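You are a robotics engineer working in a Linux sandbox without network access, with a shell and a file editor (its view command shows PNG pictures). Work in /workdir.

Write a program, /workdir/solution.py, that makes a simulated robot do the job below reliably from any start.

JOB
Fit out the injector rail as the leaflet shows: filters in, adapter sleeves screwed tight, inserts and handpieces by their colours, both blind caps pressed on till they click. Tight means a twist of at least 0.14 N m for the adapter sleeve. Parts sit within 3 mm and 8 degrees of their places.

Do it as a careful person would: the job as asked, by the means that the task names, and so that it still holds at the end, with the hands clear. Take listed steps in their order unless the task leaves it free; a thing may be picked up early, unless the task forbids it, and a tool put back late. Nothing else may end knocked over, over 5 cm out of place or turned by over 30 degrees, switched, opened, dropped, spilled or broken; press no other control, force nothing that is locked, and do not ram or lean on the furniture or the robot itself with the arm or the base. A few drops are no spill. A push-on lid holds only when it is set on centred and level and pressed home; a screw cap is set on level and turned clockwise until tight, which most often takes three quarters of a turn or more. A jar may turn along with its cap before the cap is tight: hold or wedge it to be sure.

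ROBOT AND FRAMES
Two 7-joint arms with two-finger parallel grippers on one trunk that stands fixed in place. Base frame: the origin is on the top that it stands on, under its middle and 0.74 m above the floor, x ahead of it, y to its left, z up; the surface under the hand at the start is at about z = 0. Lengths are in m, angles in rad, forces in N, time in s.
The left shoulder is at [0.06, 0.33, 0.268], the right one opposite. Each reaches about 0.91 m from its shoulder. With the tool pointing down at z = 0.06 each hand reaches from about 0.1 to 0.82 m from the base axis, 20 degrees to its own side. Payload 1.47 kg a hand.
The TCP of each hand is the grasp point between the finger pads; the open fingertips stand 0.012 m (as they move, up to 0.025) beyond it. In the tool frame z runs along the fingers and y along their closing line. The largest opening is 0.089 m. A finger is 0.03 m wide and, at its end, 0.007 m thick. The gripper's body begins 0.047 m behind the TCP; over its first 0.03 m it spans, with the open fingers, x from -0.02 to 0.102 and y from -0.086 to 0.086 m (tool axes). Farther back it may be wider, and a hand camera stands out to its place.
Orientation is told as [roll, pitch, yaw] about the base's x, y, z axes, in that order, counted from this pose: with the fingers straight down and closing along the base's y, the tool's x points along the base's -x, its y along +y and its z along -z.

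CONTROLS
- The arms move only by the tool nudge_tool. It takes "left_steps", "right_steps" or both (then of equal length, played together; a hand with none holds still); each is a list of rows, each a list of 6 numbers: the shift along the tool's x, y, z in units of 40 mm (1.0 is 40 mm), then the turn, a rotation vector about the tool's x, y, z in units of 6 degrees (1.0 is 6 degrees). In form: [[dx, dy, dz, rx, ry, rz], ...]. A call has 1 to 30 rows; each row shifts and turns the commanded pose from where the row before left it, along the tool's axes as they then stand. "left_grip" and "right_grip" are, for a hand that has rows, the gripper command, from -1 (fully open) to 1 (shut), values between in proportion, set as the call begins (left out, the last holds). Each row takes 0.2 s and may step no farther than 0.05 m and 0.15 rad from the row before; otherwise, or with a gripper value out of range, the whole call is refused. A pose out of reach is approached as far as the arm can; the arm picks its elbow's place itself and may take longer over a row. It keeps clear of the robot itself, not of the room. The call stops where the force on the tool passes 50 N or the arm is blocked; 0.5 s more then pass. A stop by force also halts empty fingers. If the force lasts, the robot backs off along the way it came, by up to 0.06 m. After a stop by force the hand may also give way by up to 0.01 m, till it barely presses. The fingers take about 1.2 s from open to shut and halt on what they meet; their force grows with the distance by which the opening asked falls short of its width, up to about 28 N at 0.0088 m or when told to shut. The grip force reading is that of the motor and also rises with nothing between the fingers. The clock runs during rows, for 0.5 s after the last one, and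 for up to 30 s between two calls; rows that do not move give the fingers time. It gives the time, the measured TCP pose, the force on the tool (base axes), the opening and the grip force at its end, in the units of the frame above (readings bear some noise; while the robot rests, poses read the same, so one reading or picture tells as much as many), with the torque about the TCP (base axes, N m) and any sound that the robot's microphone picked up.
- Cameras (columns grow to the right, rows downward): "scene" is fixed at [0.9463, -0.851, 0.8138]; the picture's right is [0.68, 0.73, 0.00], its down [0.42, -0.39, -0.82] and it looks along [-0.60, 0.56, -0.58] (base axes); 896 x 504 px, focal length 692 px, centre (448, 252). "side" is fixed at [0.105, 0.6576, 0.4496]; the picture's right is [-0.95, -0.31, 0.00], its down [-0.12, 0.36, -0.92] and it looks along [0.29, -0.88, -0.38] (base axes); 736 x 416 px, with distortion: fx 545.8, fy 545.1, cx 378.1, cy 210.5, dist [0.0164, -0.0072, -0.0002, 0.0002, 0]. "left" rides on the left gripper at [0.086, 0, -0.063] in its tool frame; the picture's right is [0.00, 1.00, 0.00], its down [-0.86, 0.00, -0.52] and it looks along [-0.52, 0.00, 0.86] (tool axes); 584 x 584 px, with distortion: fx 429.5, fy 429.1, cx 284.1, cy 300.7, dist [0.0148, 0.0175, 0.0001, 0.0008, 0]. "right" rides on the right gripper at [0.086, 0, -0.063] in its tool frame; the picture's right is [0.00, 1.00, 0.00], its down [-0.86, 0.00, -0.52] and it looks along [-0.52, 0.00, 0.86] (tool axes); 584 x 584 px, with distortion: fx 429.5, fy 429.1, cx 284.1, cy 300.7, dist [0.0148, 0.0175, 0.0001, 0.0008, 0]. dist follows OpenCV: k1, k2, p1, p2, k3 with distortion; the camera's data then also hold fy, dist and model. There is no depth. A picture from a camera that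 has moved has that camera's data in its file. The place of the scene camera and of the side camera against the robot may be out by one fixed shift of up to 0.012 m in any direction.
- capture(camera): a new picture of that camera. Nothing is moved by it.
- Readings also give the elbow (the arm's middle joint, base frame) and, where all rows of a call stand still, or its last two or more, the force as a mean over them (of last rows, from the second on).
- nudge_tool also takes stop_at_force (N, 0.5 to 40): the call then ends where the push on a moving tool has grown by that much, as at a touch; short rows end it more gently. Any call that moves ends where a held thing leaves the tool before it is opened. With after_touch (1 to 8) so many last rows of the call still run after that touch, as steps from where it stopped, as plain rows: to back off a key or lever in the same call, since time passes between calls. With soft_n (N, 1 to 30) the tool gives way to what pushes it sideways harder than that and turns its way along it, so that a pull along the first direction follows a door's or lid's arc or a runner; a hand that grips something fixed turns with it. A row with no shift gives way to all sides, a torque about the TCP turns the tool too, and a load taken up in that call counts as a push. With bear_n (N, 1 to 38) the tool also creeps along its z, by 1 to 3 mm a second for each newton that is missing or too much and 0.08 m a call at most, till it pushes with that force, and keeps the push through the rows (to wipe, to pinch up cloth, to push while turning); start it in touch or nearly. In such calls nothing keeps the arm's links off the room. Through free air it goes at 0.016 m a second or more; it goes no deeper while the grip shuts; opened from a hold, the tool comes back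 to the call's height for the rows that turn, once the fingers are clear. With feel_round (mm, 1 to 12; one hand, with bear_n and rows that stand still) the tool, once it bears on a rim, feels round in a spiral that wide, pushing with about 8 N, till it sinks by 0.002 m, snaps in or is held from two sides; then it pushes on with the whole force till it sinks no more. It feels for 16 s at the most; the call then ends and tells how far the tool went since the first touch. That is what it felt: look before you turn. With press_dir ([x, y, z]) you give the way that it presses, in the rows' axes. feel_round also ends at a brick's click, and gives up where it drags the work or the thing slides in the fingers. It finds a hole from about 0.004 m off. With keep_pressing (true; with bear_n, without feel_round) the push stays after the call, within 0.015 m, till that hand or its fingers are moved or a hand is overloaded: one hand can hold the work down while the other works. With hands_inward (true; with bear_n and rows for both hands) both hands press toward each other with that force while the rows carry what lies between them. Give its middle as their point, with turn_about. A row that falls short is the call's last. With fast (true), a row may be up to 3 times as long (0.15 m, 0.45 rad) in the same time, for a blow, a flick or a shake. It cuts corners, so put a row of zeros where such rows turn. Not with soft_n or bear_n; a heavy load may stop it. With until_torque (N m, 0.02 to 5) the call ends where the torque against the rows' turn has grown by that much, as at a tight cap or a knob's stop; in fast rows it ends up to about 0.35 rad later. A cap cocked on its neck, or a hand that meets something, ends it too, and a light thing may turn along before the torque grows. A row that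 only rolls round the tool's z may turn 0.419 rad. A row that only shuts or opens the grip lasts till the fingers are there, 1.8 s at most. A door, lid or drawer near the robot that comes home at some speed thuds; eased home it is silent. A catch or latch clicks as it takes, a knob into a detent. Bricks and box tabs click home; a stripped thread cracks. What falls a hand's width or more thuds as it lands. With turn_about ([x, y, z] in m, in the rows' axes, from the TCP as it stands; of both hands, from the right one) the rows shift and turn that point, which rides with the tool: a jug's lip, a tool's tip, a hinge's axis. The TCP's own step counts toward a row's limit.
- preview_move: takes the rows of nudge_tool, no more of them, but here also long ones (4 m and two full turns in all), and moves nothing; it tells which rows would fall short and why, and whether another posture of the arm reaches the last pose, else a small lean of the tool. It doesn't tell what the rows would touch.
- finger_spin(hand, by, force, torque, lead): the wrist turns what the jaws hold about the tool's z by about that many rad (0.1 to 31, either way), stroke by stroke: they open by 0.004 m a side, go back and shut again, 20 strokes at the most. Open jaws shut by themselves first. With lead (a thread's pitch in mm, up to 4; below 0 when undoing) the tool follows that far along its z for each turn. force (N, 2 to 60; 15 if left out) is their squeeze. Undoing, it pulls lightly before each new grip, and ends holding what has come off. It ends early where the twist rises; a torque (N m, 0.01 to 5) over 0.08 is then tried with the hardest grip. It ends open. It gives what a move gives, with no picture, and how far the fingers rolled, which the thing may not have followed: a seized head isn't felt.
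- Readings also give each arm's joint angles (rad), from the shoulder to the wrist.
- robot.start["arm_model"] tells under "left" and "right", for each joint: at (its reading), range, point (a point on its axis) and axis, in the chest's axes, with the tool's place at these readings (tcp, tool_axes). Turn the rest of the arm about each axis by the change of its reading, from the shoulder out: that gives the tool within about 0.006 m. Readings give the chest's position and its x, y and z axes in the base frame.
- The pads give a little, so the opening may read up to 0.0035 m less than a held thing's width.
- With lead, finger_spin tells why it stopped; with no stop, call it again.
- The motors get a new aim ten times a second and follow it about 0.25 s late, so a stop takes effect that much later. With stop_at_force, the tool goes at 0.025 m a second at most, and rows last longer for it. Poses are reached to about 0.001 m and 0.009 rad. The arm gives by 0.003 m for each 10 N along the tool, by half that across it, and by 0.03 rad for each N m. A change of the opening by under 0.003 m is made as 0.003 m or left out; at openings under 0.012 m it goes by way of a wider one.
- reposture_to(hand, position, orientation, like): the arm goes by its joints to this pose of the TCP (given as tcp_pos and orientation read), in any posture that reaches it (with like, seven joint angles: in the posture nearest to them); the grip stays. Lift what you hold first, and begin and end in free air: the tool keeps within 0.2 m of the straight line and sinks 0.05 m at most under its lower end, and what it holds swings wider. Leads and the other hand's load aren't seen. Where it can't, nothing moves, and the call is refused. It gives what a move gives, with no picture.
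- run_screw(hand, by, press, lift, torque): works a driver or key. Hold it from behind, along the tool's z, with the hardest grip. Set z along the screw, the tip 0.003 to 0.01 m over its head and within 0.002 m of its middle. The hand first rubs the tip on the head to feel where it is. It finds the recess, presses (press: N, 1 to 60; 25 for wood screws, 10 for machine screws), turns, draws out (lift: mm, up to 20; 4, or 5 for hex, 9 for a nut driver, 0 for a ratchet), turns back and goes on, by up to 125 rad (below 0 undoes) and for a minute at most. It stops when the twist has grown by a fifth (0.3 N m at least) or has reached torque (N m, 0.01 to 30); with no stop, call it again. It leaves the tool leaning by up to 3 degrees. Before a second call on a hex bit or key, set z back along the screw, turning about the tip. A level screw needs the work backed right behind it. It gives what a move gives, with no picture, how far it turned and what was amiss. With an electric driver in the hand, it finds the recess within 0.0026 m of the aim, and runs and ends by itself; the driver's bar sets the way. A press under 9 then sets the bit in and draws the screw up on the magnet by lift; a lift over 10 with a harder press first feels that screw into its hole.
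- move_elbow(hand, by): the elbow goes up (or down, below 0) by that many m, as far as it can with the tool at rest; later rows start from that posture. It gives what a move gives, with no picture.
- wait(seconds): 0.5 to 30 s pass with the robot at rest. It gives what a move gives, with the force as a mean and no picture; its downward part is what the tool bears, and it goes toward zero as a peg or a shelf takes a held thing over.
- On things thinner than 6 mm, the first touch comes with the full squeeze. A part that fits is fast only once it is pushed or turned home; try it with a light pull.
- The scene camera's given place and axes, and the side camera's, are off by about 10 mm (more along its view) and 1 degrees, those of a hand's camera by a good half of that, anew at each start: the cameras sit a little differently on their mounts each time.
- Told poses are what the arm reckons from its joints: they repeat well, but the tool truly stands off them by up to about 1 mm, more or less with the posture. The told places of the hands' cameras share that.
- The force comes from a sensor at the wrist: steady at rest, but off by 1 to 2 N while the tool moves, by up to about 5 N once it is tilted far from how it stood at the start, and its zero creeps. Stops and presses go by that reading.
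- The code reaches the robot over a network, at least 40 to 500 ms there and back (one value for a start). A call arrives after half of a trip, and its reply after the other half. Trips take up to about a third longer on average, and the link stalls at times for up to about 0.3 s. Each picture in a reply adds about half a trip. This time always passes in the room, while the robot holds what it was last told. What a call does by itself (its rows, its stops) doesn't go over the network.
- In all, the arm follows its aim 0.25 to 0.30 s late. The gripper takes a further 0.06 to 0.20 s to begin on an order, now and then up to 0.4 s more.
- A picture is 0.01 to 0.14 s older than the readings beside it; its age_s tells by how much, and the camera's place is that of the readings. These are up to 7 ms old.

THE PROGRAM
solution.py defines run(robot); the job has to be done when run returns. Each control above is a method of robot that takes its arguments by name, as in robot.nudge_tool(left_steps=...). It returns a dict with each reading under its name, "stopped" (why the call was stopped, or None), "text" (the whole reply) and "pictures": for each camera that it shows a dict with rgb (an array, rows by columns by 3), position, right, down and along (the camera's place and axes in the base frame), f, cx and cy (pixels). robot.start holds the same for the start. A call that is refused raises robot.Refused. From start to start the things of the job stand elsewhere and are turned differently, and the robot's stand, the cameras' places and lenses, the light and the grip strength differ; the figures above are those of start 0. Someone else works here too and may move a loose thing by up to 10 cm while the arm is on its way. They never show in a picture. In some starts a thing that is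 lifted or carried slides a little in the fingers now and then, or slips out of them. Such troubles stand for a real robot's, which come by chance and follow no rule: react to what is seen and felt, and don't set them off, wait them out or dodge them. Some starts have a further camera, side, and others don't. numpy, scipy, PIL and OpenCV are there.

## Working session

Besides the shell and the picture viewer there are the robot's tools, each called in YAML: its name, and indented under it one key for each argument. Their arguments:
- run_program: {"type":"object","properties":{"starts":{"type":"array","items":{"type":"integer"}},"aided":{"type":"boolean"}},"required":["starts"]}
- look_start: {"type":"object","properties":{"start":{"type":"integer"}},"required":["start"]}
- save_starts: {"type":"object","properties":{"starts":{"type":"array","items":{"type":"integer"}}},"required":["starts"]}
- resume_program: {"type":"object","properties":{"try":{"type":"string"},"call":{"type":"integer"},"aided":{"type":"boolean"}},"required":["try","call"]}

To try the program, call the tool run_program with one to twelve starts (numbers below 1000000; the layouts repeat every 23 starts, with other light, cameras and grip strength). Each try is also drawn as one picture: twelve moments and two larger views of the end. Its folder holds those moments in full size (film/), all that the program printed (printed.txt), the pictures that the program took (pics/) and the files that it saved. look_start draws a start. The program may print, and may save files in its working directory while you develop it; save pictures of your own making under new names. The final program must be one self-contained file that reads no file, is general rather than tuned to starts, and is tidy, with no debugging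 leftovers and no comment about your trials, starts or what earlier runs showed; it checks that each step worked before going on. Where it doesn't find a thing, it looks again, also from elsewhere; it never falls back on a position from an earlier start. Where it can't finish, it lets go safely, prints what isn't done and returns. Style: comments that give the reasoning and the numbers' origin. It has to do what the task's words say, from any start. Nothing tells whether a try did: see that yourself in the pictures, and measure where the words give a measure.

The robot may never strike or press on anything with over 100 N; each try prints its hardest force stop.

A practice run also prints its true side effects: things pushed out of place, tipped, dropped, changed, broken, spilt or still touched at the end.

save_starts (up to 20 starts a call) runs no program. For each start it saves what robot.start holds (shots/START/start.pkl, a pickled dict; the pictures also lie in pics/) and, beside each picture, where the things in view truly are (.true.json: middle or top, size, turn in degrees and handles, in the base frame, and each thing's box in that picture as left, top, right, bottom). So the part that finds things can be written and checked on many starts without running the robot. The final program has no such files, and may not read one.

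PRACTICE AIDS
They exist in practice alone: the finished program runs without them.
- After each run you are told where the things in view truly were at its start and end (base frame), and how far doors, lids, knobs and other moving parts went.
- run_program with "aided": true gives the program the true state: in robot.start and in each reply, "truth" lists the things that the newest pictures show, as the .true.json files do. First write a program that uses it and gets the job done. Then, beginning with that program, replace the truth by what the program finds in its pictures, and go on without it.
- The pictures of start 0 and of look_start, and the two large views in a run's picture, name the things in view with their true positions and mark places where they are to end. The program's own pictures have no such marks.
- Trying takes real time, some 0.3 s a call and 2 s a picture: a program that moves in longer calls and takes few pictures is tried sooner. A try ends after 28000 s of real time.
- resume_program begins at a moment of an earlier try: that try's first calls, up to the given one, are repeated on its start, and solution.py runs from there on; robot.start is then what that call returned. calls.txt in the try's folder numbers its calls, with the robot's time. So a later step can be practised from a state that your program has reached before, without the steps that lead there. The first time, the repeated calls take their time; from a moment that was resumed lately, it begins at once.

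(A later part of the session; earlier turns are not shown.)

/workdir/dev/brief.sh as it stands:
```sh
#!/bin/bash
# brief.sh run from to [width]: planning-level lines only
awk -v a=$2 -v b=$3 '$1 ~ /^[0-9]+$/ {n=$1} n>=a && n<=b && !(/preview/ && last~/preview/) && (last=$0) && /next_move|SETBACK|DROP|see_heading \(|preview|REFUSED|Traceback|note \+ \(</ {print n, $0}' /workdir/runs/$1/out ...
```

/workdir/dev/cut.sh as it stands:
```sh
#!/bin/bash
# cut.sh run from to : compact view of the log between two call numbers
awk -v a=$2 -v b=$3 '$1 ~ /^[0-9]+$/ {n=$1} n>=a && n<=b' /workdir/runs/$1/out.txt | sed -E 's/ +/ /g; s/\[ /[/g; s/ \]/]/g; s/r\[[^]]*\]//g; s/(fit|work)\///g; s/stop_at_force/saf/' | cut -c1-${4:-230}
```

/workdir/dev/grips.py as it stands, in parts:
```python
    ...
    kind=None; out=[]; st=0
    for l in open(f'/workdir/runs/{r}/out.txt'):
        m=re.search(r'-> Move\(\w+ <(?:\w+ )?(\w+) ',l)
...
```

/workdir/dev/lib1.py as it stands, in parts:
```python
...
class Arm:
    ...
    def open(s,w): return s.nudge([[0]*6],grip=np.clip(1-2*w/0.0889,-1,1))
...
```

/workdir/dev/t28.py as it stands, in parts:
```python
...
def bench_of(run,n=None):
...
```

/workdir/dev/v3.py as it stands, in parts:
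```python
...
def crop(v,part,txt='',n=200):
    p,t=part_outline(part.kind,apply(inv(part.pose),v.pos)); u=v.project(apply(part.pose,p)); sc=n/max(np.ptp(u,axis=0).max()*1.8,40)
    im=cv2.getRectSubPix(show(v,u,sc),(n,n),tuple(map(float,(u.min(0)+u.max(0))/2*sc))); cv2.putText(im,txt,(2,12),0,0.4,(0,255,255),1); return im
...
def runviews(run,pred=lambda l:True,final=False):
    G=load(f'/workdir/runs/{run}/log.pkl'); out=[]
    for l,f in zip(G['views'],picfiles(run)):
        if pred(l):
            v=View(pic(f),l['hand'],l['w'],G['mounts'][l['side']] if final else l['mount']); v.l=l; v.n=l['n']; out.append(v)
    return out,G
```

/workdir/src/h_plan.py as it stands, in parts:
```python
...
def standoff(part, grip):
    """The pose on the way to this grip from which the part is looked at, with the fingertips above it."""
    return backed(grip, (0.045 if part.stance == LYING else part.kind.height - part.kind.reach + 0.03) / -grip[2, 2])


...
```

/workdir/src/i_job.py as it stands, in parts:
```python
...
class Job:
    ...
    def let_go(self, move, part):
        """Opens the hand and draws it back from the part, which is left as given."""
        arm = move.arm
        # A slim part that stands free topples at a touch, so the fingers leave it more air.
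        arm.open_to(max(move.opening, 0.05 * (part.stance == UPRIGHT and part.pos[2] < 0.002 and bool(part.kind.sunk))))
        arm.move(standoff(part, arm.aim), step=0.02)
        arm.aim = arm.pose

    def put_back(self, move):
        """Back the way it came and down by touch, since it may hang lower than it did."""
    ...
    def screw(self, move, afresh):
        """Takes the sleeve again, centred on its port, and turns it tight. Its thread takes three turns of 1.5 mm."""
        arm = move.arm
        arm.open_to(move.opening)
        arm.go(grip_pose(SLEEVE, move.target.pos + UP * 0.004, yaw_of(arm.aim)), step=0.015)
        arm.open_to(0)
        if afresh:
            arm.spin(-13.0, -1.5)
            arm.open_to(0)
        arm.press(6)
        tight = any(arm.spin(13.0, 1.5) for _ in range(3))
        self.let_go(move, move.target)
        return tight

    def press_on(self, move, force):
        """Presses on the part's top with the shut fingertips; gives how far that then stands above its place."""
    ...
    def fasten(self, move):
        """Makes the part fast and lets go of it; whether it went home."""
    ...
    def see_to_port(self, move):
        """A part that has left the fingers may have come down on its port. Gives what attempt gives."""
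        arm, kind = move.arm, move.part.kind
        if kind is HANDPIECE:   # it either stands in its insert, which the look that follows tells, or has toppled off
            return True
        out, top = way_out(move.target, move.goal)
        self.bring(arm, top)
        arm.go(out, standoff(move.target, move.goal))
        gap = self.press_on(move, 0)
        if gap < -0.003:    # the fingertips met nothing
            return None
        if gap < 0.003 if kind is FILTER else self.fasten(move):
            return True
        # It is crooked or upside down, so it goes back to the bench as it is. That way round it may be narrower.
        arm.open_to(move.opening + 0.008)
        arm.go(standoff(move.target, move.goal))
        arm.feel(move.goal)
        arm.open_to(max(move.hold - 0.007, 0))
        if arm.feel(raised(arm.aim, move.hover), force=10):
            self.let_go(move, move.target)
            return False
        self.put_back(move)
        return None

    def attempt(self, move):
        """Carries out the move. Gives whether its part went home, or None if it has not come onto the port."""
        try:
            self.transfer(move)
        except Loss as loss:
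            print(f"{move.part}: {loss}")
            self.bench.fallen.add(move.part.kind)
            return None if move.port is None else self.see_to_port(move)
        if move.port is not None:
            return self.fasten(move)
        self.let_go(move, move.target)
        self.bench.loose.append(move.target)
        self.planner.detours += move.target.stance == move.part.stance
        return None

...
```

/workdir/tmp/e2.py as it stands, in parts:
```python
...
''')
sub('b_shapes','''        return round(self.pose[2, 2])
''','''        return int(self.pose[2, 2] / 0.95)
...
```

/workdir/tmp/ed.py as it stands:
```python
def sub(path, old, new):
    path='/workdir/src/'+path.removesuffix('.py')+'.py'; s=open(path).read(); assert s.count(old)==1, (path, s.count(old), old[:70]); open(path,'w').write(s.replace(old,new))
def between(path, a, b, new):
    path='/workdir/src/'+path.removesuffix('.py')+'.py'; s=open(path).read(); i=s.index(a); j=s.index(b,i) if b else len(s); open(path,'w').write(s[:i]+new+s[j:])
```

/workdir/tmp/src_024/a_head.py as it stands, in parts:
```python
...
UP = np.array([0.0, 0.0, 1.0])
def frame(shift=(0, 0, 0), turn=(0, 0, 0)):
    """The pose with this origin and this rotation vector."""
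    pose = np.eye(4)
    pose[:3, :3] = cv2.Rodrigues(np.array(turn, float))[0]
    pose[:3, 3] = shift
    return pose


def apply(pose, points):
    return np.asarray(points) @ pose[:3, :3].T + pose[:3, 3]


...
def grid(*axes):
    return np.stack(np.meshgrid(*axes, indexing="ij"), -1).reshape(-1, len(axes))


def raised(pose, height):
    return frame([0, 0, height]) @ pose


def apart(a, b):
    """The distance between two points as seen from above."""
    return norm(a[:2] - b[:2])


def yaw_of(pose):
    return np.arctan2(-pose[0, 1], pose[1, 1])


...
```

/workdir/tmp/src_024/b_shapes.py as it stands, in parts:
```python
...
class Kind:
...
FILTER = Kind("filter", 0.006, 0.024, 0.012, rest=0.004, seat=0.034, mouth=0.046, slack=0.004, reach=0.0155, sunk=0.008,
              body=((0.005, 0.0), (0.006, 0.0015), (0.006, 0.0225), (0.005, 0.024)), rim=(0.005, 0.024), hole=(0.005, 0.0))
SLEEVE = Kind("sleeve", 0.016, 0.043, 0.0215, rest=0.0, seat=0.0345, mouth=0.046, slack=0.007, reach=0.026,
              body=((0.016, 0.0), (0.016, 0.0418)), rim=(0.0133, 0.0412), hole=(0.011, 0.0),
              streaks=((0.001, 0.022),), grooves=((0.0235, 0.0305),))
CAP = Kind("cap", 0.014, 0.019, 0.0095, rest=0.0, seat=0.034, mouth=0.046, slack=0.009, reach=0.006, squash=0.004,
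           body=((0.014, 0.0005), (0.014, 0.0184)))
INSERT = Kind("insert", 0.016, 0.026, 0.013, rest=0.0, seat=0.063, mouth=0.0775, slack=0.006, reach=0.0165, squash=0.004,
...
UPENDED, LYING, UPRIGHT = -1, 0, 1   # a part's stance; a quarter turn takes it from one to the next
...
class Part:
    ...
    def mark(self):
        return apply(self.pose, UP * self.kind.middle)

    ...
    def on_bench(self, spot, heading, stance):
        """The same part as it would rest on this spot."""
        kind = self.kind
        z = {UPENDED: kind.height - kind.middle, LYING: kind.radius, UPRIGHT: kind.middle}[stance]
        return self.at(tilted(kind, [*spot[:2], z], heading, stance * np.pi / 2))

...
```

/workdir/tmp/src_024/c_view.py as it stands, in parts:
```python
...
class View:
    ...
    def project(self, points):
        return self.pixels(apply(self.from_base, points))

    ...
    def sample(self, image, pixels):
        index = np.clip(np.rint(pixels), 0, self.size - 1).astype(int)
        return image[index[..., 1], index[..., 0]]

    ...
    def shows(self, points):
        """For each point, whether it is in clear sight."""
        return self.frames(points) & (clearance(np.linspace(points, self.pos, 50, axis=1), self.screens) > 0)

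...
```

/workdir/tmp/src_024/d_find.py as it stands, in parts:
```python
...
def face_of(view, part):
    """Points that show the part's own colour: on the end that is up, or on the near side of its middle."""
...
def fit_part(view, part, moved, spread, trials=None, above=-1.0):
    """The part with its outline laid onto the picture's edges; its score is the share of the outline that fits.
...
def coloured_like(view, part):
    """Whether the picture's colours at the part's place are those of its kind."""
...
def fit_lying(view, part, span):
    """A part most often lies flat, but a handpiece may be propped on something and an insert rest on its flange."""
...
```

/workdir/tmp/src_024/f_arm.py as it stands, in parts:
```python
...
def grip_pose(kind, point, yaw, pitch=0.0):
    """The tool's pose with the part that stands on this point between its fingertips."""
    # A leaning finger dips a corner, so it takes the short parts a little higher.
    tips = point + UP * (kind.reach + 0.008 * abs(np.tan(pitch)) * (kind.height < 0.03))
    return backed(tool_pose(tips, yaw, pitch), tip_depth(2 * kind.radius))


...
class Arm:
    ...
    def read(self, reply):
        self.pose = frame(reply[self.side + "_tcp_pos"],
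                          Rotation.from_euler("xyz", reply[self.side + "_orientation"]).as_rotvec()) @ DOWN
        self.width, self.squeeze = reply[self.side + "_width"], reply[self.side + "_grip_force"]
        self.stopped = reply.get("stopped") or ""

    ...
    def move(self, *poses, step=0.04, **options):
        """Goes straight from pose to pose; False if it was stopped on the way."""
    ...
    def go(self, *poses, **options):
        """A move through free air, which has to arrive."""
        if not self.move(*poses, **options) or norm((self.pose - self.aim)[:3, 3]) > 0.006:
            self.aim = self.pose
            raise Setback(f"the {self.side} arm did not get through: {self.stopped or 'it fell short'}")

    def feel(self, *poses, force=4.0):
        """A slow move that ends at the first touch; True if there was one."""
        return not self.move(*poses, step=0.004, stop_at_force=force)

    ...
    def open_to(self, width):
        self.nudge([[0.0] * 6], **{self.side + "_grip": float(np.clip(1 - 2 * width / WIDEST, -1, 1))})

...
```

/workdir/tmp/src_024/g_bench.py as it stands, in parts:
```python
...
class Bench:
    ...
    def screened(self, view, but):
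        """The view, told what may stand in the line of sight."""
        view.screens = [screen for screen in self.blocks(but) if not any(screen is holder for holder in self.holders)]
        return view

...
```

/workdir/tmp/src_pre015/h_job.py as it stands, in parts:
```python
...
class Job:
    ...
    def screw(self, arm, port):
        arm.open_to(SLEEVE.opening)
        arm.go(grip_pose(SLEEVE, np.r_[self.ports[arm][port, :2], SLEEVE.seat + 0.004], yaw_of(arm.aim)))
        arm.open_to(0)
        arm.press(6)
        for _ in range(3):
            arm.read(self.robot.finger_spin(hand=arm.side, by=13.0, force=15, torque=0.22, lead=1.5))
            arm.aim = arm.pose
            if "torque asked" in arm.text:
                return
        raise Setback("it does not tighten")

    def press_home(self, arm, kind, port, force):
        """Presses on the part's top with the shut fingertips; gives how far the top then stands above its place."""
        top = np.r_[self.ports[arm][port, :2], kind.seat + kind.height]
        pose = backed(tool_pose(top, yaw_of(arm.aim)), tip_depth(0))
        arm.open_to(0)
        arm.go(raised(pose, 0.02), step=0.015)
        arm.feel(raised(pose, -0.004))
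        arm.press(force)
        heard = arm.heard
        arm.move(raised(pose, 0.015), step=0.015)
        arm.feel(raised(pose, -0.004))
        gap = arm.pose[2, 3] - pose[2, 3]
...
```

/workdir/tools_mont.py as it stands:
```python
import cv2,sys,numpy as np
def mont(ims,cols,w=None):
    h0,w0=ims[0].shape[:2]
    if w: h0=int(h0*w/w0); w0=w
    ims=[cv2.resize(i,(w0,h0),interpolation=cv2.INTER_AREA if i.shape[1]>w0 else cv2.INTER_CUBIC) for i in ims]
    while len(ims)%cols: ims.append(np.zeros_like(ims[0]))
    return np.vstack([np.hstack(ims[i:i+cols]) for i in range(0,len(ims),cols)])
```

run_program:
  starts: [113,115]

```text
start 113: the program ran to its end; ended at 2075 s after 864 calls; force stops 0; side effects: none; picture: runs/025_start113/film.png
truly, at the start (base frame, m): ceramic filter middle [0.395, 0.201, 0.016], turned -90.0 degrees; red insert middle [0.368, -0.264, 0.013], turned -75.0 degrees; red-banded handpiece middle [0.382, -0.389, 0.063], turned -180.0 degrees; ceramic filter middle [0.395, 0.157, 0.016], turned -90.0 degrees; blue insert middle [0.309, -0.356, 0.013], turned -57.0 degrees; blue-banded handpiece middle [0.382, -0.493, 0.066], turned 180.0 degrees; ceramic filter middle [0.395, 0.113, 0.016], turned -90.0 degrees; green insert middle [0.303, -0.428, 0.013], turned -94.0 degrees; green-banded handpiece middle [0.385, -0.337, 0.066], turned -180.0 degrees; ceramic filter middle [0.395, 0.069, 0.016], turned -90.0 degrees; yellow insert middle [0.184, -0.34, 0.013], turned -79.0 degrees; yellow-banded handpiece middle [0.382, -0.441, 0.06], turned -180.0 degrees; adapter sleeve middle [0.37, 0.013, 0.022], turned -56.0 degrees; adapter sleeve middle [0.247, 0.146, 0.022], turned -101.0 degrees; adapter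 sleeve middle [0.241, 0.078, 0.022], turned -80.0 degrees; adapter sleeve middle [0.312, 0.218, 0.022], turned -73.0 degrees
truly, at the end (base frame, m): ceramic filter middle [0.265, -0.17, 0.046], turned -88.0 degrees; red insert middle [0.265, -0.05, 0.076], turned -76.0 degrees; red-banded handpiece middle [0.262, -0.05, 0.122], turned 180.0 degrees; ceramic filter middle [0.265, -0.109, 0.047], turned -102.0 degrees; blue insert middle [0.309, -0.356, 0.013], turned -57.0 degrees; blue-banded handpiece middle [0.382, -0.493, 0.066], turned 180.0 degrees; ceramic filter middle [0.266, -0.23, 0.046], turned 41.0 degrees; green insert middle [0.265, -0.17, 0.076], turned -139.0 degrees; green-banded handpiece middle [0.265, -0.17, 0.125], turned 180.0 degrees; ceramic filter middle [0.265, -0.05, 0.046], turned -72.0 degrees; yellow insert middle [0.265, -0.23, 0.076], turned -143.0 degrees; yellow-banded handpiece middle [0.262, -0.229, 0.119], turned -180.0 degrees; adapter sleeve middle [0.265, -0.23, 0.056], turned -130.0 degrees; adapter sleeve middle [0.265, -0.17, 0.056], turned -22.0 degrees; adapter sleeve middle [0.265, -0.05, 0.056], turned -81.0 degrees; adapter sleeve middle [0.265, -0.11, 0.06], turned 135.0 degrees
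DROP filter call 64
filter: it slipped out of the fingers
DROP sleeve call 168
sleeve: it slipped out of the fingers
DROP sleeve call 238
sleeve: it slipped out of the fingers
sleeve: the left arm did not get through: it fell short
sleeve: the left arm did not get through: it fell short
sleeve: the left arm did not get through: it fell short
sleeve: it is not where it was
sleeve: the right arm can't reach all of the way
sleeve: the right arm can't reach all of the way
DROP sleeve call 318
sleeve: it slipped out of the fingers
sleeve: the left arm can't get there: it found no way there; nothing moved
sleeve: the left arm can't get there: it found no way there; nothing moved
sleeve: the left arm can't get there: it found no way there; nothing moved
sleeve: the right arm can't reach all of the way
sleeve: the left arm can't get there: it found no way there; nothing moved
sleeve: the left arm can't get there: it found no way there; nothing moved
sleeve: the right arm can't reach all of the way
DROP cap call 504
cap: it slipped out of the fingers
cap: the right arm can't reach all of the way
red insert: it slid in the fingers
DROP red insert call 618
red insert: it slipped out of the fingers
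DROP green insert call 709
green insert: it slipped out of the fingers
DROP yellow insert call 743
yellow insert: it slipped out of the fingers
red handpiece: it does not lie as it seemed to from afar
Not done: the sleeve on port 3
Not done: the blue insert on port 3
Not done: the blue handpiece on port 3

start 115: the program ran to its end; ended at 5473 s after 1841 calls; force stops 0; side effects: none; picture: runs/025_start115/film.png
truly, at the start (base frame, m): ceramic filter middle [0.395, 0.201, 0.016], turned -90.0 degrees; red insert middle [0.183, -0.343, 0.013], turned -77.0 degrees; red-banded handpiece middle [0.382, -0.389, 0.063], turned -180.0 degrees; ceramic filter middle [0.395, 0.157, 0.016], turned -90.0 degrees; blue insert middle [0.192, -0.426, 0.013], turned -68.0 degrees; blue-banded handpiece middle [0.382, -0.493, 0.066], turned 180.0 degrees; ceramic filter middle [0.395, 0.113, 0.016], turned -90.0 degrees; green insert middle [0.194, -0.481, 0.013], turned -95.0 degrees; green-banded handpiece middle [0.385, -0.337, 0.066], turned -180.0 degrees; ceramic filter middle [0.395, 0.069, 0.016], turned -90.0 degrees; yellow insert middle [0.272, -0.473, 0.013], turned -80.0 degrees; yellow-banded handpiece middle [0.382, -0.441, 0.06], turned -180.0 degrees; adapter sleeve middle [0.259, 0.065, 0.022], turned -127.0 degrees; adapter sleeve middle [0.197, 0.113, 0.022], turned -116.0 degrees; adapter sleeve middle [0.184, 0.025, 0.022], turned -63.0 degrees; adapter sleeve middle [0.338, 0.093, 0.022], turned -74.0 degrees
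truly, at the end (base frame, m): ceramic filter middle [0.265, -0.169, 0.046], turned -90.0 degrees; red insert middle [0.265, -0.05, 0.076], turned -84.0 degrees; red-banded handpiece middle [0.262, -0.05, 0.122], turned 173.0 degrees; ceramic filter middle [0.265, -0.11, 0.046], turned -90.0 degrees; blue insert middle [0.266, -0.11, 0.076], turned -162.0 degrees; blue-banded handpiece middle [0.262, -0.11, 0.125], turned -178.0 degrees; ceramic filter middle [0.265, -0.049, 0.046], turned -90.0 degrees; green insert middle [0.266, -0.17, 0.076], turned -94.0 degrees; green-banded handpiece middle [0.266, -0.17, 0.125], turned 180.0 degrees; ceramic filter middle [0.265, -0.229, 0.046], turned -95.0 degrees; yellow insert middle [0.265, -0.23, 0.076], turned -32.0 degrees; yellow-banded handpiece middle [0.262, -0.23, 0.119], turned -177.0 degrees; adapter sleeve middle [0.265, -0.23, 0.056], turned -122.0 degrees; adapter sleeve middle [0.265, -0.17, 0.056], turned -56.0 degrees; adapter sleeve middle [0.265, -0.11, 0.056], turned -42.0 degrees; adapter sleeve middle [0.265, -0.05, 0.056], turned -74.0 degrees
DROP filter call 64
filter: it slipped out of the fingers
DROP filter call 116
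filter: it slipped out of the fingers
filter: it is not where it was
DROP sleeve call 287
sleeve: it slipped out of the fingers
DROP cap call 385
cap: it slipped out of the fingers
cap: it is not where it was
cap: the left arm can't get there: it found no way there; nothing moved
cap: the left arm can't get there: it found no way there; nothing moved
cap: it is not where it was
cap: the left arm can't reach all of the way
cap: the left arm can't get there: it found no way there; nothing moved
cap: it is not where it was
cap: it is not where it was
cap: the left arm can't get there: it found no way there; nothing moved
cap: it is not where it was
cap: the right arm can't reach all of the way
cap: it is not where it was
cap: it is not where it was
cap: the left arm can't get there: it found no way there; nothing moved
cap: the left arm can't get there: it found no way there; nothing moved
cap: it is not where it was
cap: the left arm can't reach all of the way
cap: it is not where it was
cap: it is not where it was
cap: the left arm can't get there: it found no way there; nothing moved
cap: it is not where it was
cap: the left arm can't get there: it found no way there; nothing moved
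cap: the left arm can't get there: it found no way there; nothing moved
cap: it is not where it was
cap: the left arm can't reach all of the way
cap: it is not where it was
cap: the left arm can't reach all of the way
cap: the left arm can't get there: it found no way there; nothing moved
cap: it is not where it was
cap: the right arm can't reach all of the way
cap: the left arm can't reach all of the way
cap: the left arm can't get there: it found no way there; nothing moved
cap: it is not where it was
cap: the left arm can't get there: it found no way there; nothing moved
cap: it is not where it was
cap: it is not where it was
cap: it is not where it was
cap: it is not where it was
cap: it is not where it was
cap: it is not where it was
DROP blue insert call 1442
blue insert: it slipped out of the fingers
DROP yellow insert call 1570
yellow insert: it slipped out of the fingers
DROP red handpiece call 1604
red handpiece: dropped
DROP blue handpiece call 1643
blue handpiece: dropped
blue handpiece: it is not where it was
DROP yellow handpiece call 1754
yellow handpiece: dropped
yellow handpiece: it is not where it was
Not done: the cap on port 6
```

```bash
cd /workdir; dev/cut.sh 025_start113 238 290 200 | grep -v " look [lr]" | grep -v "open_to" | head -36
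```

```text
238 630s l attempt/transfer/_set_in2 [0.2663 -0.1069 0.1476] w 0.038 0.2 F [0. 0.1 0.4] q7 2.2 
DROP sleeve [0.0011 0.0031 -0.0037]
 transfer SETBACK it slipped out of the fingers
241 635s l see_to_port/bring/rise [0.2656 -0.1065 0.3293] w 0.0459 0.1 F [-0.4 0.2 0.2] q7 2.2 
242 636s l attempt/see_to_port/bring/reposture [0.2644 -0.1108 0.3302] w 0.0459 0.0 F [-0.2 -0.1 0.3] q7 2.2 
243 638s l see_to_port/go [0.265 -0.1104 0.1321] w 0.0459 0.1 F [0.1 0.2 0.8] q7 2.3 
245 641s l press_on/go [0.2649 -0.1103 0.1317] w 0.0 22.5 F [-0.1 0.4 0.3] q7 2.3 
246 644s l press_on/feel {'saf': 4.0} [0.2649 -0.1107 0.1012] w 0.0 22.7 F [0.3 -0.1 0.3] q7 2.3 stopped in row 9 (left hand): the force on the tool changed by as much as was asked; the commanded pose
247 645s l see_to_port/press_on [0.2644 -0.1093 0.151] w 0.0 22.6 F [-0.1 0.2 -0.1] q7 2.2 
 press_on -> -0.0006 0.0s
250 650s l screw/go [0.2573 -0.1151 0.1044] w 0.0515 13.8 F [-15.5 6.6 32.3] q7 2.3 
 screw SETBACK the left arm did not get through: it fell short
252 653s l see_to_port/fasten/let_go [0.2617 -0.1142 0.1486] w 0.0455 0.1 F [-0.4 0.4 0.1] q7 2.3 
254 656s l screw/go [0.2626 -0.1121 0.1009] w 0.0495 9.1 F [-7.6 8.9 26.2] q7 2.3 
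 screw SETBACK the left arm did not get through: it fell short
256 658s l see_to_port/fasten/let_go [0.2644 -0.1106 0.136] w 0.0465 0.0 F [-0.2 0.2 0.5] q7 2.3 
258 661s l screw/go [0.2642 -0.112 0.1011] w 0.0492 7.4 F [-5. 7.9 24.5] q7 2.3 
 screw SETBACK the left arm did not get through: it fell short
260 663s l see_to_port/fasten/let_go [0.2651 -0.11 0.1364] w 0.0465 0.0 F [-0.3 0.3 0.1] q7 2.3 
262 665s l see_to_port/go [0.2643 -0.1108 0.131] w 0.0545 0.0 F [0. 0.2 0.4] q7 2.3 
263 668s l see_to_port/feel {'saf': 4.0} [0.2648 -0.1105 0.0998] w 0.0545 0.7 F [-0.3 0.3 0.6] q7 2.3 stopped in row 10 (left hand): the force on the tool changed by as much as was asked; the commande
265 671s l see_to_port/feel {'saf': 10} [0.2649 -0.1102 0.1117] w 0.0 20.2 F [0. 0.3 0.2] q7 2.3 stopped in row 4 (left hand): the held thing left the tool; the commanded pose is now the measured one 
267 674s l see_to_port/let_go [0.2644 -0.1101 0.1589] w 0.0465 0.1 F [-0.4 0.5 0.4] q7 2.2 
 see_to_port -> False 0.1s
 locate (view <sleeve [0.2648 -0.1103 0.0345] 0.00> 0.0040) -> <sleeve [0.2634 -0.113 0.0345] 0.46> 0.0s
269 677s l bring/park/rise [0.2647 -0.1099 0.3299] w 0.0465 0.1 F [0.2 0.3 0.1] q7 2.2 
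270 681s l sits/look_from/bring/park/reposture [0.2996 0.5002 0.3595] w 0.0465 0.1 F [0.1 0.2 0.7] q7 -0.6 
271 684s r sits/look_from/bring/reposture [0.1866 -0.1903 0.3414] w 0.0459 0.0 F [-1. 0.3 -0.1] q7 -2.2 
 locate (view <sleeve [0.2643 -0.1104 0.0345] 0.00> 0.0040) -> <sleeve [0.2636 -0.1109 0.0345] 0.65> 0.0s
 sits ( sleeve 2) -> True 0.3s
 fit ( sleeve 2) -> None 3.0s
 search -> (<sleeve [0.2458 0.1462 0.] 0.60> <sleeve [0.1027 -0.1654 0.016] 0.72 ~h-142 t0>) 0.0s
 next_move ( (<sleeve [0.2458 0.1462 0.] 0.60> <sleeve [0.1027 -0.1654 0.016] 0.72 ~h-142 t0>) right) -> Move(right <sleeve [0.2458 0.1462 0.] 0.60> y140p0r0 -> <sleeve [0.2644 -0.1707 0.0345] 0.00> y
274 693s r transfer/take/bring/reposture [0.2462 0.1459 0.3298] w 0.0888 0.2 F [-0.8 0.3 0.3] q7 1.9 
 note + () - () 0.9s
278 702s r take/go {'saf': 10} [0.2457 0.1463 0.2003] w 0.0465 0.0 F [-0.8 0.4 0.4] q7 1.9 
```

```bash
cd /workdir; dev/brief.sh 025_start115 385 640 170 | grep -v "SETBACK\|REFUSED\|preview" | head -14; grep -h "preview" runs/02[45]*/out.txt | sed -E 's/^[0-9]+ preview (left|right) hand would fall short: row [0-9, ]+//; s/short by [0-9.]+ m and [0-9.]+ rad//' | cut -c1-70 | sed -E 's/row [0-9]+/row N/' | sort | uniq -c | sort -rn | head -8
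```

```text
385 DROP cap [0.000 -0.003 -0.036]
399 note + (<cap [0.131 -0.192 0.014] 1.00 ~h-1 t0>) - () 10.1s
399 Move(right <cap [0.317 -0.157 0.] 1.00> y-180p0r0 -> <cap [0.265 0.010 0.034]> y140p0r0 w 0.028) 0.3s
428 Move(right <cap [0.131 -0.192 0.014] 1.00 ~h-1 t0> y-91p-20r0 -> <cap [0.184 0.100 0.014] ~h-0 t0> y-90p-20r0 w 0.019) 1.2s
445 note + (<cap [0.130 -0.192 0.014] 1.00 ~h-4 t0>) - () 6.6s
471 Move(left <cap [0.130 -0.192 0.014] 1.00 ~h-4 t0> y-4p0r0 -> <cap [0.364 -0.179 0.014] ~h80 t0> y80p0r0 w 0.028) 1.4s
477 Move(left <cap [0.130 -0.192 0.014] 1.00 ~h-4 t0> y176p0r-0 -> <cap [0.184 0.100 0.014] ~h-0 t0> y-180p0r-0 w 0.028) 1.4s
478 Move(right <cap [0.130 -0.192 0.014] 1.00 ~h-4 t0> y-4p20r0 -> <cap [0.184 0.100 0.014] ~h-0 t0> y0p20r0 w 0.028) 1.4s
493 note + (<cap [0.131 -0.192 0.014] 0.81 ~h-1 t0>) - () 7.6s
521 Move(left <cap [0.131 -0.192 0.014] 0.81 ~h-1 t0> y89p20r0 -> <cap [0.364 -0.179 0.014] ~h80 t0> y170p20r0 w 0.019) 1.3s
530 Move(left <cap [0.131 -0.192 0.014] 0.81 ~h-1 t0> y-1p20r0 -> <cap [0.184 0.100 0.014] ~h-0 t0> y-0p20r0 w 0.028) 1.5s
531 Move(right <cap [0.131 -0.192 0.014] 0.81 ~h-1 t0> y-91p-20r-0 -> <cap [0.184 0.100 0.014] ~h-80 t0> y-170p-20r-0 w 0.019) 1.6s
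548 note + (<cap [0.131 -0.192 0.014] 1.00 ~h-4 t0>) - () 6.6s
574 Move(right <cap [0.131 -0.192 0.014] 1.00 ~h-4 t0> y-4p20r0 -> <cap [0.184 0.100 0.014] ~h-80 t0> y-80p20r0 w 0.028) 1.7s
     60 (row N: the arm would meet the other arm; ; another posture of the arm
     24 (row N: the arm would meet the other arm; ; no clear posture reaches 
      6 (row N: the arm would meet the robot's body; ; another posture of the 
```

```bash
cd /workdir/dev; cat > t70.py <<'E'
from t28 import *
tiles=[]
for r,lo,hi,pos,h in (('025_start115',428,700,[0.1305,-0.192],-2),('023_start108',469,560,[0.301,0.1325],120)):
    J,B=bench_of(r,9)
    V,G=runviews(r,lambda l:lo<l['n']<hi and 'look_closely' in l['who'])
    for v in V[:4]:
        p=Part(CAP,'',np.eye(4)).on_bench(pos,np.radians(h),LYING)
        v.screens=[]; span=np.linspace(-.014,.014,29); s0=fit_lying(v,p,span)
        B.screened(v,B.loose); s=fit_lying(v,p,span)
        face=apply(s0.pose,face_of(v,s0))
        print(r,v.n,round(s0.score,2),round(s.score,2),s0.mark.round(4),round(np.degrees(s0.heading)),coloured_like(v,s0),v.shows(face).mean(),np.percentile(v.sample(v.grey,v.project(face)),[50,90]).round(2))
        tiles.append(crop(v,s0,str(v.n),200))
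cv2.imwrite('/workdir/tmp/m0.png',np.hstack(tiles))
E
python3 t70.py
```

```text
025_start115 436 0.4 0.4 [ 0.1312 -0.1839  0.014 ] -4 True 1.0 [0.23 0.28]
025_start115 486 0.63 0.63 [ 0.1308 -0.193   0.014 ] -4 True 1.0 [0.28 0.29]
025_start115 539 0.42 0.42 [ 0.131  -0.1848  0.014 ] -4 True 1.0 [0.25 0.29]
025_start115 581 0.63 0.63 [ 0.1308 -0.193   0.014 ] -4 True 1.0 [0.27 0.29]
023_start108 476 0.48 0.48 [0.3003 0.1336 0.014 ] 115 True 1.0 [0.23 0.27]
023_start108 518 0.6 0.6 [0.3005 0.1328 0.014 ] 121 True 1.0 [0.2  0.21]
023_start108 558 1.0 1.0 [0.3009 0.133  0.014 ] 120 True 1.0 [0.26 0.36]
```

View /workdir/tmp/m0.png

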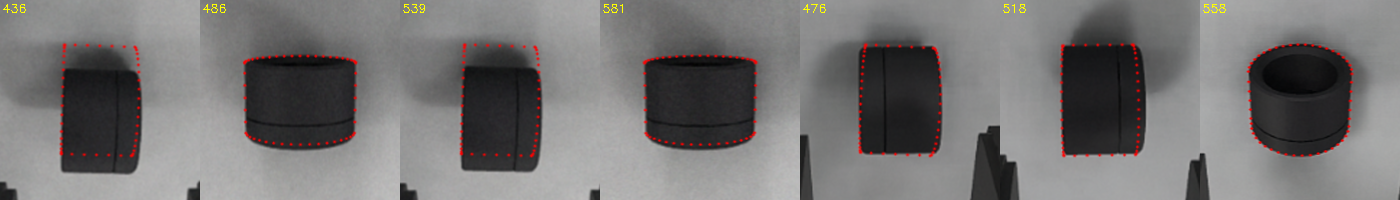

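```bash
cd /workdir/dev; cat > t71.py <<'E'
from t28 import *
from dataclasses import replace
import v3
S=[]
for r,lo,hi,pos,h in (('025_start115',428,900,[0.1305,-0.192],-2),('023_start108',469,560,[0.301,0.1325],120)):
    V,G=runviews(r,lambda l:lo<l['n']<hi and 'look_closely' in l['who']); S+=[(v,pos,h) for v in V[:7]]
U=[]
for r in ('024_start111','024_start112','024_start115'):
    import re
    txt=open(f'/workdir/runs/{r}/out.txt').read()
    for m in re.finditer(r'(\d+)   look .*\n +locate \(view <cap \[ *(\S+) +(\S+) +(\S+) *\] \S+> \S+\) -> <cap',txt):
        V,G=runviews(r,lambda l:l['n']==int(m[1])); U.append((V[0],[float(m[k]) for k in (2,3,4)]))
for body in (CAP.body,((0.014,0.0003),(0.014,0.0184),(0.0122,0.02)),((0.014,0.0),(0.014,0.0184),(0.0125,0.02)),((0.014,0.0),(0.014,0.0178),(0.0133,0.0192),(0.012,0.02)),((0.0135,0.0),(0.014,0.0005),(0.014,0.018),(0.0125,0.0198))):
    K=replace(CAP,body=body,middle=0.01); out=[]
    for v,pos,h in S:
        s=fit_lying(v,Part(K,'',np.eye(4)).on_bench(pos,np.radians(h),LYING),np.linspace(-.014,.014,29)); out.append(f'{s.score:.2f}/{apart(s.mark,np.array(pos))*1e3:.0f}')
    up=[]
    for v,pos in U:
        p=Part(K,'',frame(pos)); sp=np.linspace(-.004,.004,9); s=fit_part(v,p,lambda x: frame([*x,0])@p.pose,[.01,.01],grid(sp,sp)); up.append(s.score)
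    print(body,' '.join(out),np.round(up,2))
E
python3 t71.py; grep -h -A12 "'bear_n': 38" ../runs/024*/out.txt | grep "press_on ->" | awk '{printf "%s ", $3}'
```

```text
((0.014, 0.0005), (0.014, 0.0184)) 0.62/1 0.63/1 0.58/1 0.63/1 0.53/2 0.54/1 0.65/1 0.48/2 0.60/1 1.00/1 [0.87 0.83 1.   0.96 1.   1.   1.   1.   1.   1.   1.   1.   1.   1.  ]
((0.014, 0.0003), (0.014, 0.0184), (0.0122, 0.02)) 0.93/1 0.95/1 0.93/1 0.93/1 0.88/1 0.87/1 0.96/1 0.89/1 0.94/1 1.00/1 [0.83 0.78 1.   0.94 1.   1.   1.   1.   1.   1.   1.   1.   1.   1.  ]
((0.014, 0.0), (0.014, 0.0184), (0.0125, 0.02)) 0.94/1 0.91/1 0.91/1 0.91/2 0.82/1 0.82/1 0.89/1 0.85/1 0.81/1 1.00/1 [0.67 0.69 1.   0.94 1.   1.   1.   1.   1.   1.   1.   1.   1.   1.  ]
((0.014, 0.0), (0.014, 0.0178), (0.0133, 0.0192), (0.012, 0.02)) 0.96/1 0.93/2 0.93/1 0.91/2 0.78/1 0.81/1 0.93/1 0.83/1 0.91/1 1.00/1 [0.85 1.   1.   0.94 1.   1.   1.   1.   1.   1.   1.   1.   1.   1.  ]
((0.0135, 0.0), (0.014, 0.0005), (0.014, 0.018), (0.0125, 0.0198)) 0.91/1 0.96/2 0.89/1 0.96/2 0.93/1 0.91/1 0.98/1 0.95/1 0.94/1 1.00/1 [1.   1.   1.   0.96 1.   1.   1.   1.   1.   1.   1.   1.   1.   1.  ]
```

```bash
cd /workdir; for r in runs/024*; do awk '/fit \( /{print $0}' $r/out.txt >/dev/null; awk '/bear_n.: 38/{c=1} /bear_n.: 15/{c=2} /press_on ->/{printf "%s%s ", (c==1?"C":c==2?"I":"S"), $3; c=0}' $r/out.txt; echo; done
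```

```text
(no output)
```

```bash
cd /workdir; for r in runs/024*; do awk '/bear_n.: 38/{c=1} /bear_n.: 15/{c=2} /press_on +->/{printf "%s%s ", (c==1?"C":c==2?"I":"S"), $3; c=0}' $r/out.txt; echo; done
```

```text
S-0.0001 S-0.0003 S-0.0001 S-0.0005 C0.0012 C0.0025 I-0.0004 I-0.0002 I-0.0002 I-0.0001 
S0.0000 S0.0001 S0.0000 S-0.0001 C0.0015 C0.0015 I0.0001 I-0.0003 I-0.0003 I-0.0003 
S-0.0007 S-0.0007 S-0.0008 S-0.0009 C0.0007 C0.0013 I-0.0009 I-0.0007 I-0.0009 
S0.0000 S-0.0002 S-0.0001 S-0.0001 C0.0014 C0.0013 I-0.0001 I-0.0003 I-0.0003 I-0.0003 
S-0.0004 S-0.0005 S-0.0004 S-0.0002 C0.0012 C0.0011 I-0.0004 I-0.0005 I-0.0003 I-0.0005 
S-0.0003 S-0.0001 S-0.0004 S-0.0004 C0.0012 C0.0012 I-0.0005 I-0.0003 I-0.0005 I-0.0005 
```

```bash
cd /workdir; grep -h -A3 "bear_n.: 38" runs/024_start111/out.txt | sed -E 's/ +/ /g' | cut -c1-190; cd tmp; python3 - <<'E'
from ed import *
sub('b_shapes','''CAP = Kind("cap", 0.014, 0.019, 0.0095, rest''','''CAP = Kind("cap", 0.014, 0.02, 0.01, rest''')
sub('b_shapes','body=((0.014, 0.0005), (0.014, 0.0184)))','body=((0.0134, 0.0), (0.014, 0.0005), (0.014, 0.018), (0.0125, 0.0198)))')
sub('i_job','''        arm.go(grip_pose(SLEEVE, move.target.pos + UP * 0.004, yaw_of(arm.aim)), step=0.015)
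''','''        arm.go(grip_pose(SLEEVE, move.target.pos + UP * 0.004, yaw_of(arm.aim)), stop_at_force=6)
''')
between('i_job','        gap = self.press_on(move, 0)\n','    def attempt(','''        for _ in range(3):
            gap = self.press_on(move, 0)
            if gap < -0.003:    # the fingertips met nothing
                return None
            if gap < 0.003 if kind is FILTER else self.fasten(move):
                return True
            # It is crooked or upside down, so it goes back to the bench as it is. That way round it may be narrower.
            arm.open_to(move.opening + 0.008)
            arm.go(standoff(move.target, move.goal))
            arm.feel(move.goal)
            arm.open_to(max(move.hold - 0.007, 0))
            if not arm.feel(raised(arm.aim, move.hover), force=10) and arm.holding:
                self.put_back(move)
                return None
            self.let_go(move, move.target)
        return False

''')
E
```

```text
310 939s l fasten/press_on/press {'bear_n': 38} [0.265 0.0099 0.0784] w 0.0 21.9 F [-8.7 15.8 39. ] q7 -1.4 snap
311 940s l fasten/press_on [0.264 0.0113 0.0919] w 0.0 22.5 F [0.5 0.7 0.5] q7 -1.4 
312 942s l press_on/feel {'stop_at_force': 4.0} [0.2641 0.0115 0.0785] w 0.0 22.0 F [0.2 1.5 2. ] q7 -1.4 stopped in row 5 (left hand): the force on the tool changed by as much as was asked;
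313 943s l fasten/press_on [0.2651 0.0112 0.1273] w 0.0 22.9 F [0.7 0.8 0.5] q7 -1.5 
--
341 992s r fasten/press_on/press {'bear_n': 38} [ 0.2656 -0.2895 0.0798] w 0.0 22.2 F [-19.4 -2.9 36.3] q7 -0.5 
342 993s r fasten/press_on [ 0.2651 -0.2896 0.0949] w 0.0 19.5 F [-0.9 -0.1 0.1] q7 -0.5 
343 995s r press_on/feel {'stop_at_force': 4.0} [ 0.2653 -0.2897 0.0798] w 0.0 18.9 F [-1.1 0.4 1.1] q7 -0.5 stopped in row 5 (right hand): the force on the tool changed by as much as was as
344 996s r fasten/press_on [ 0.2645 -0.2896 0.1271] w 0.0 19.1 F [-0.8 -0.1 0.3] q7 -0.5 
```

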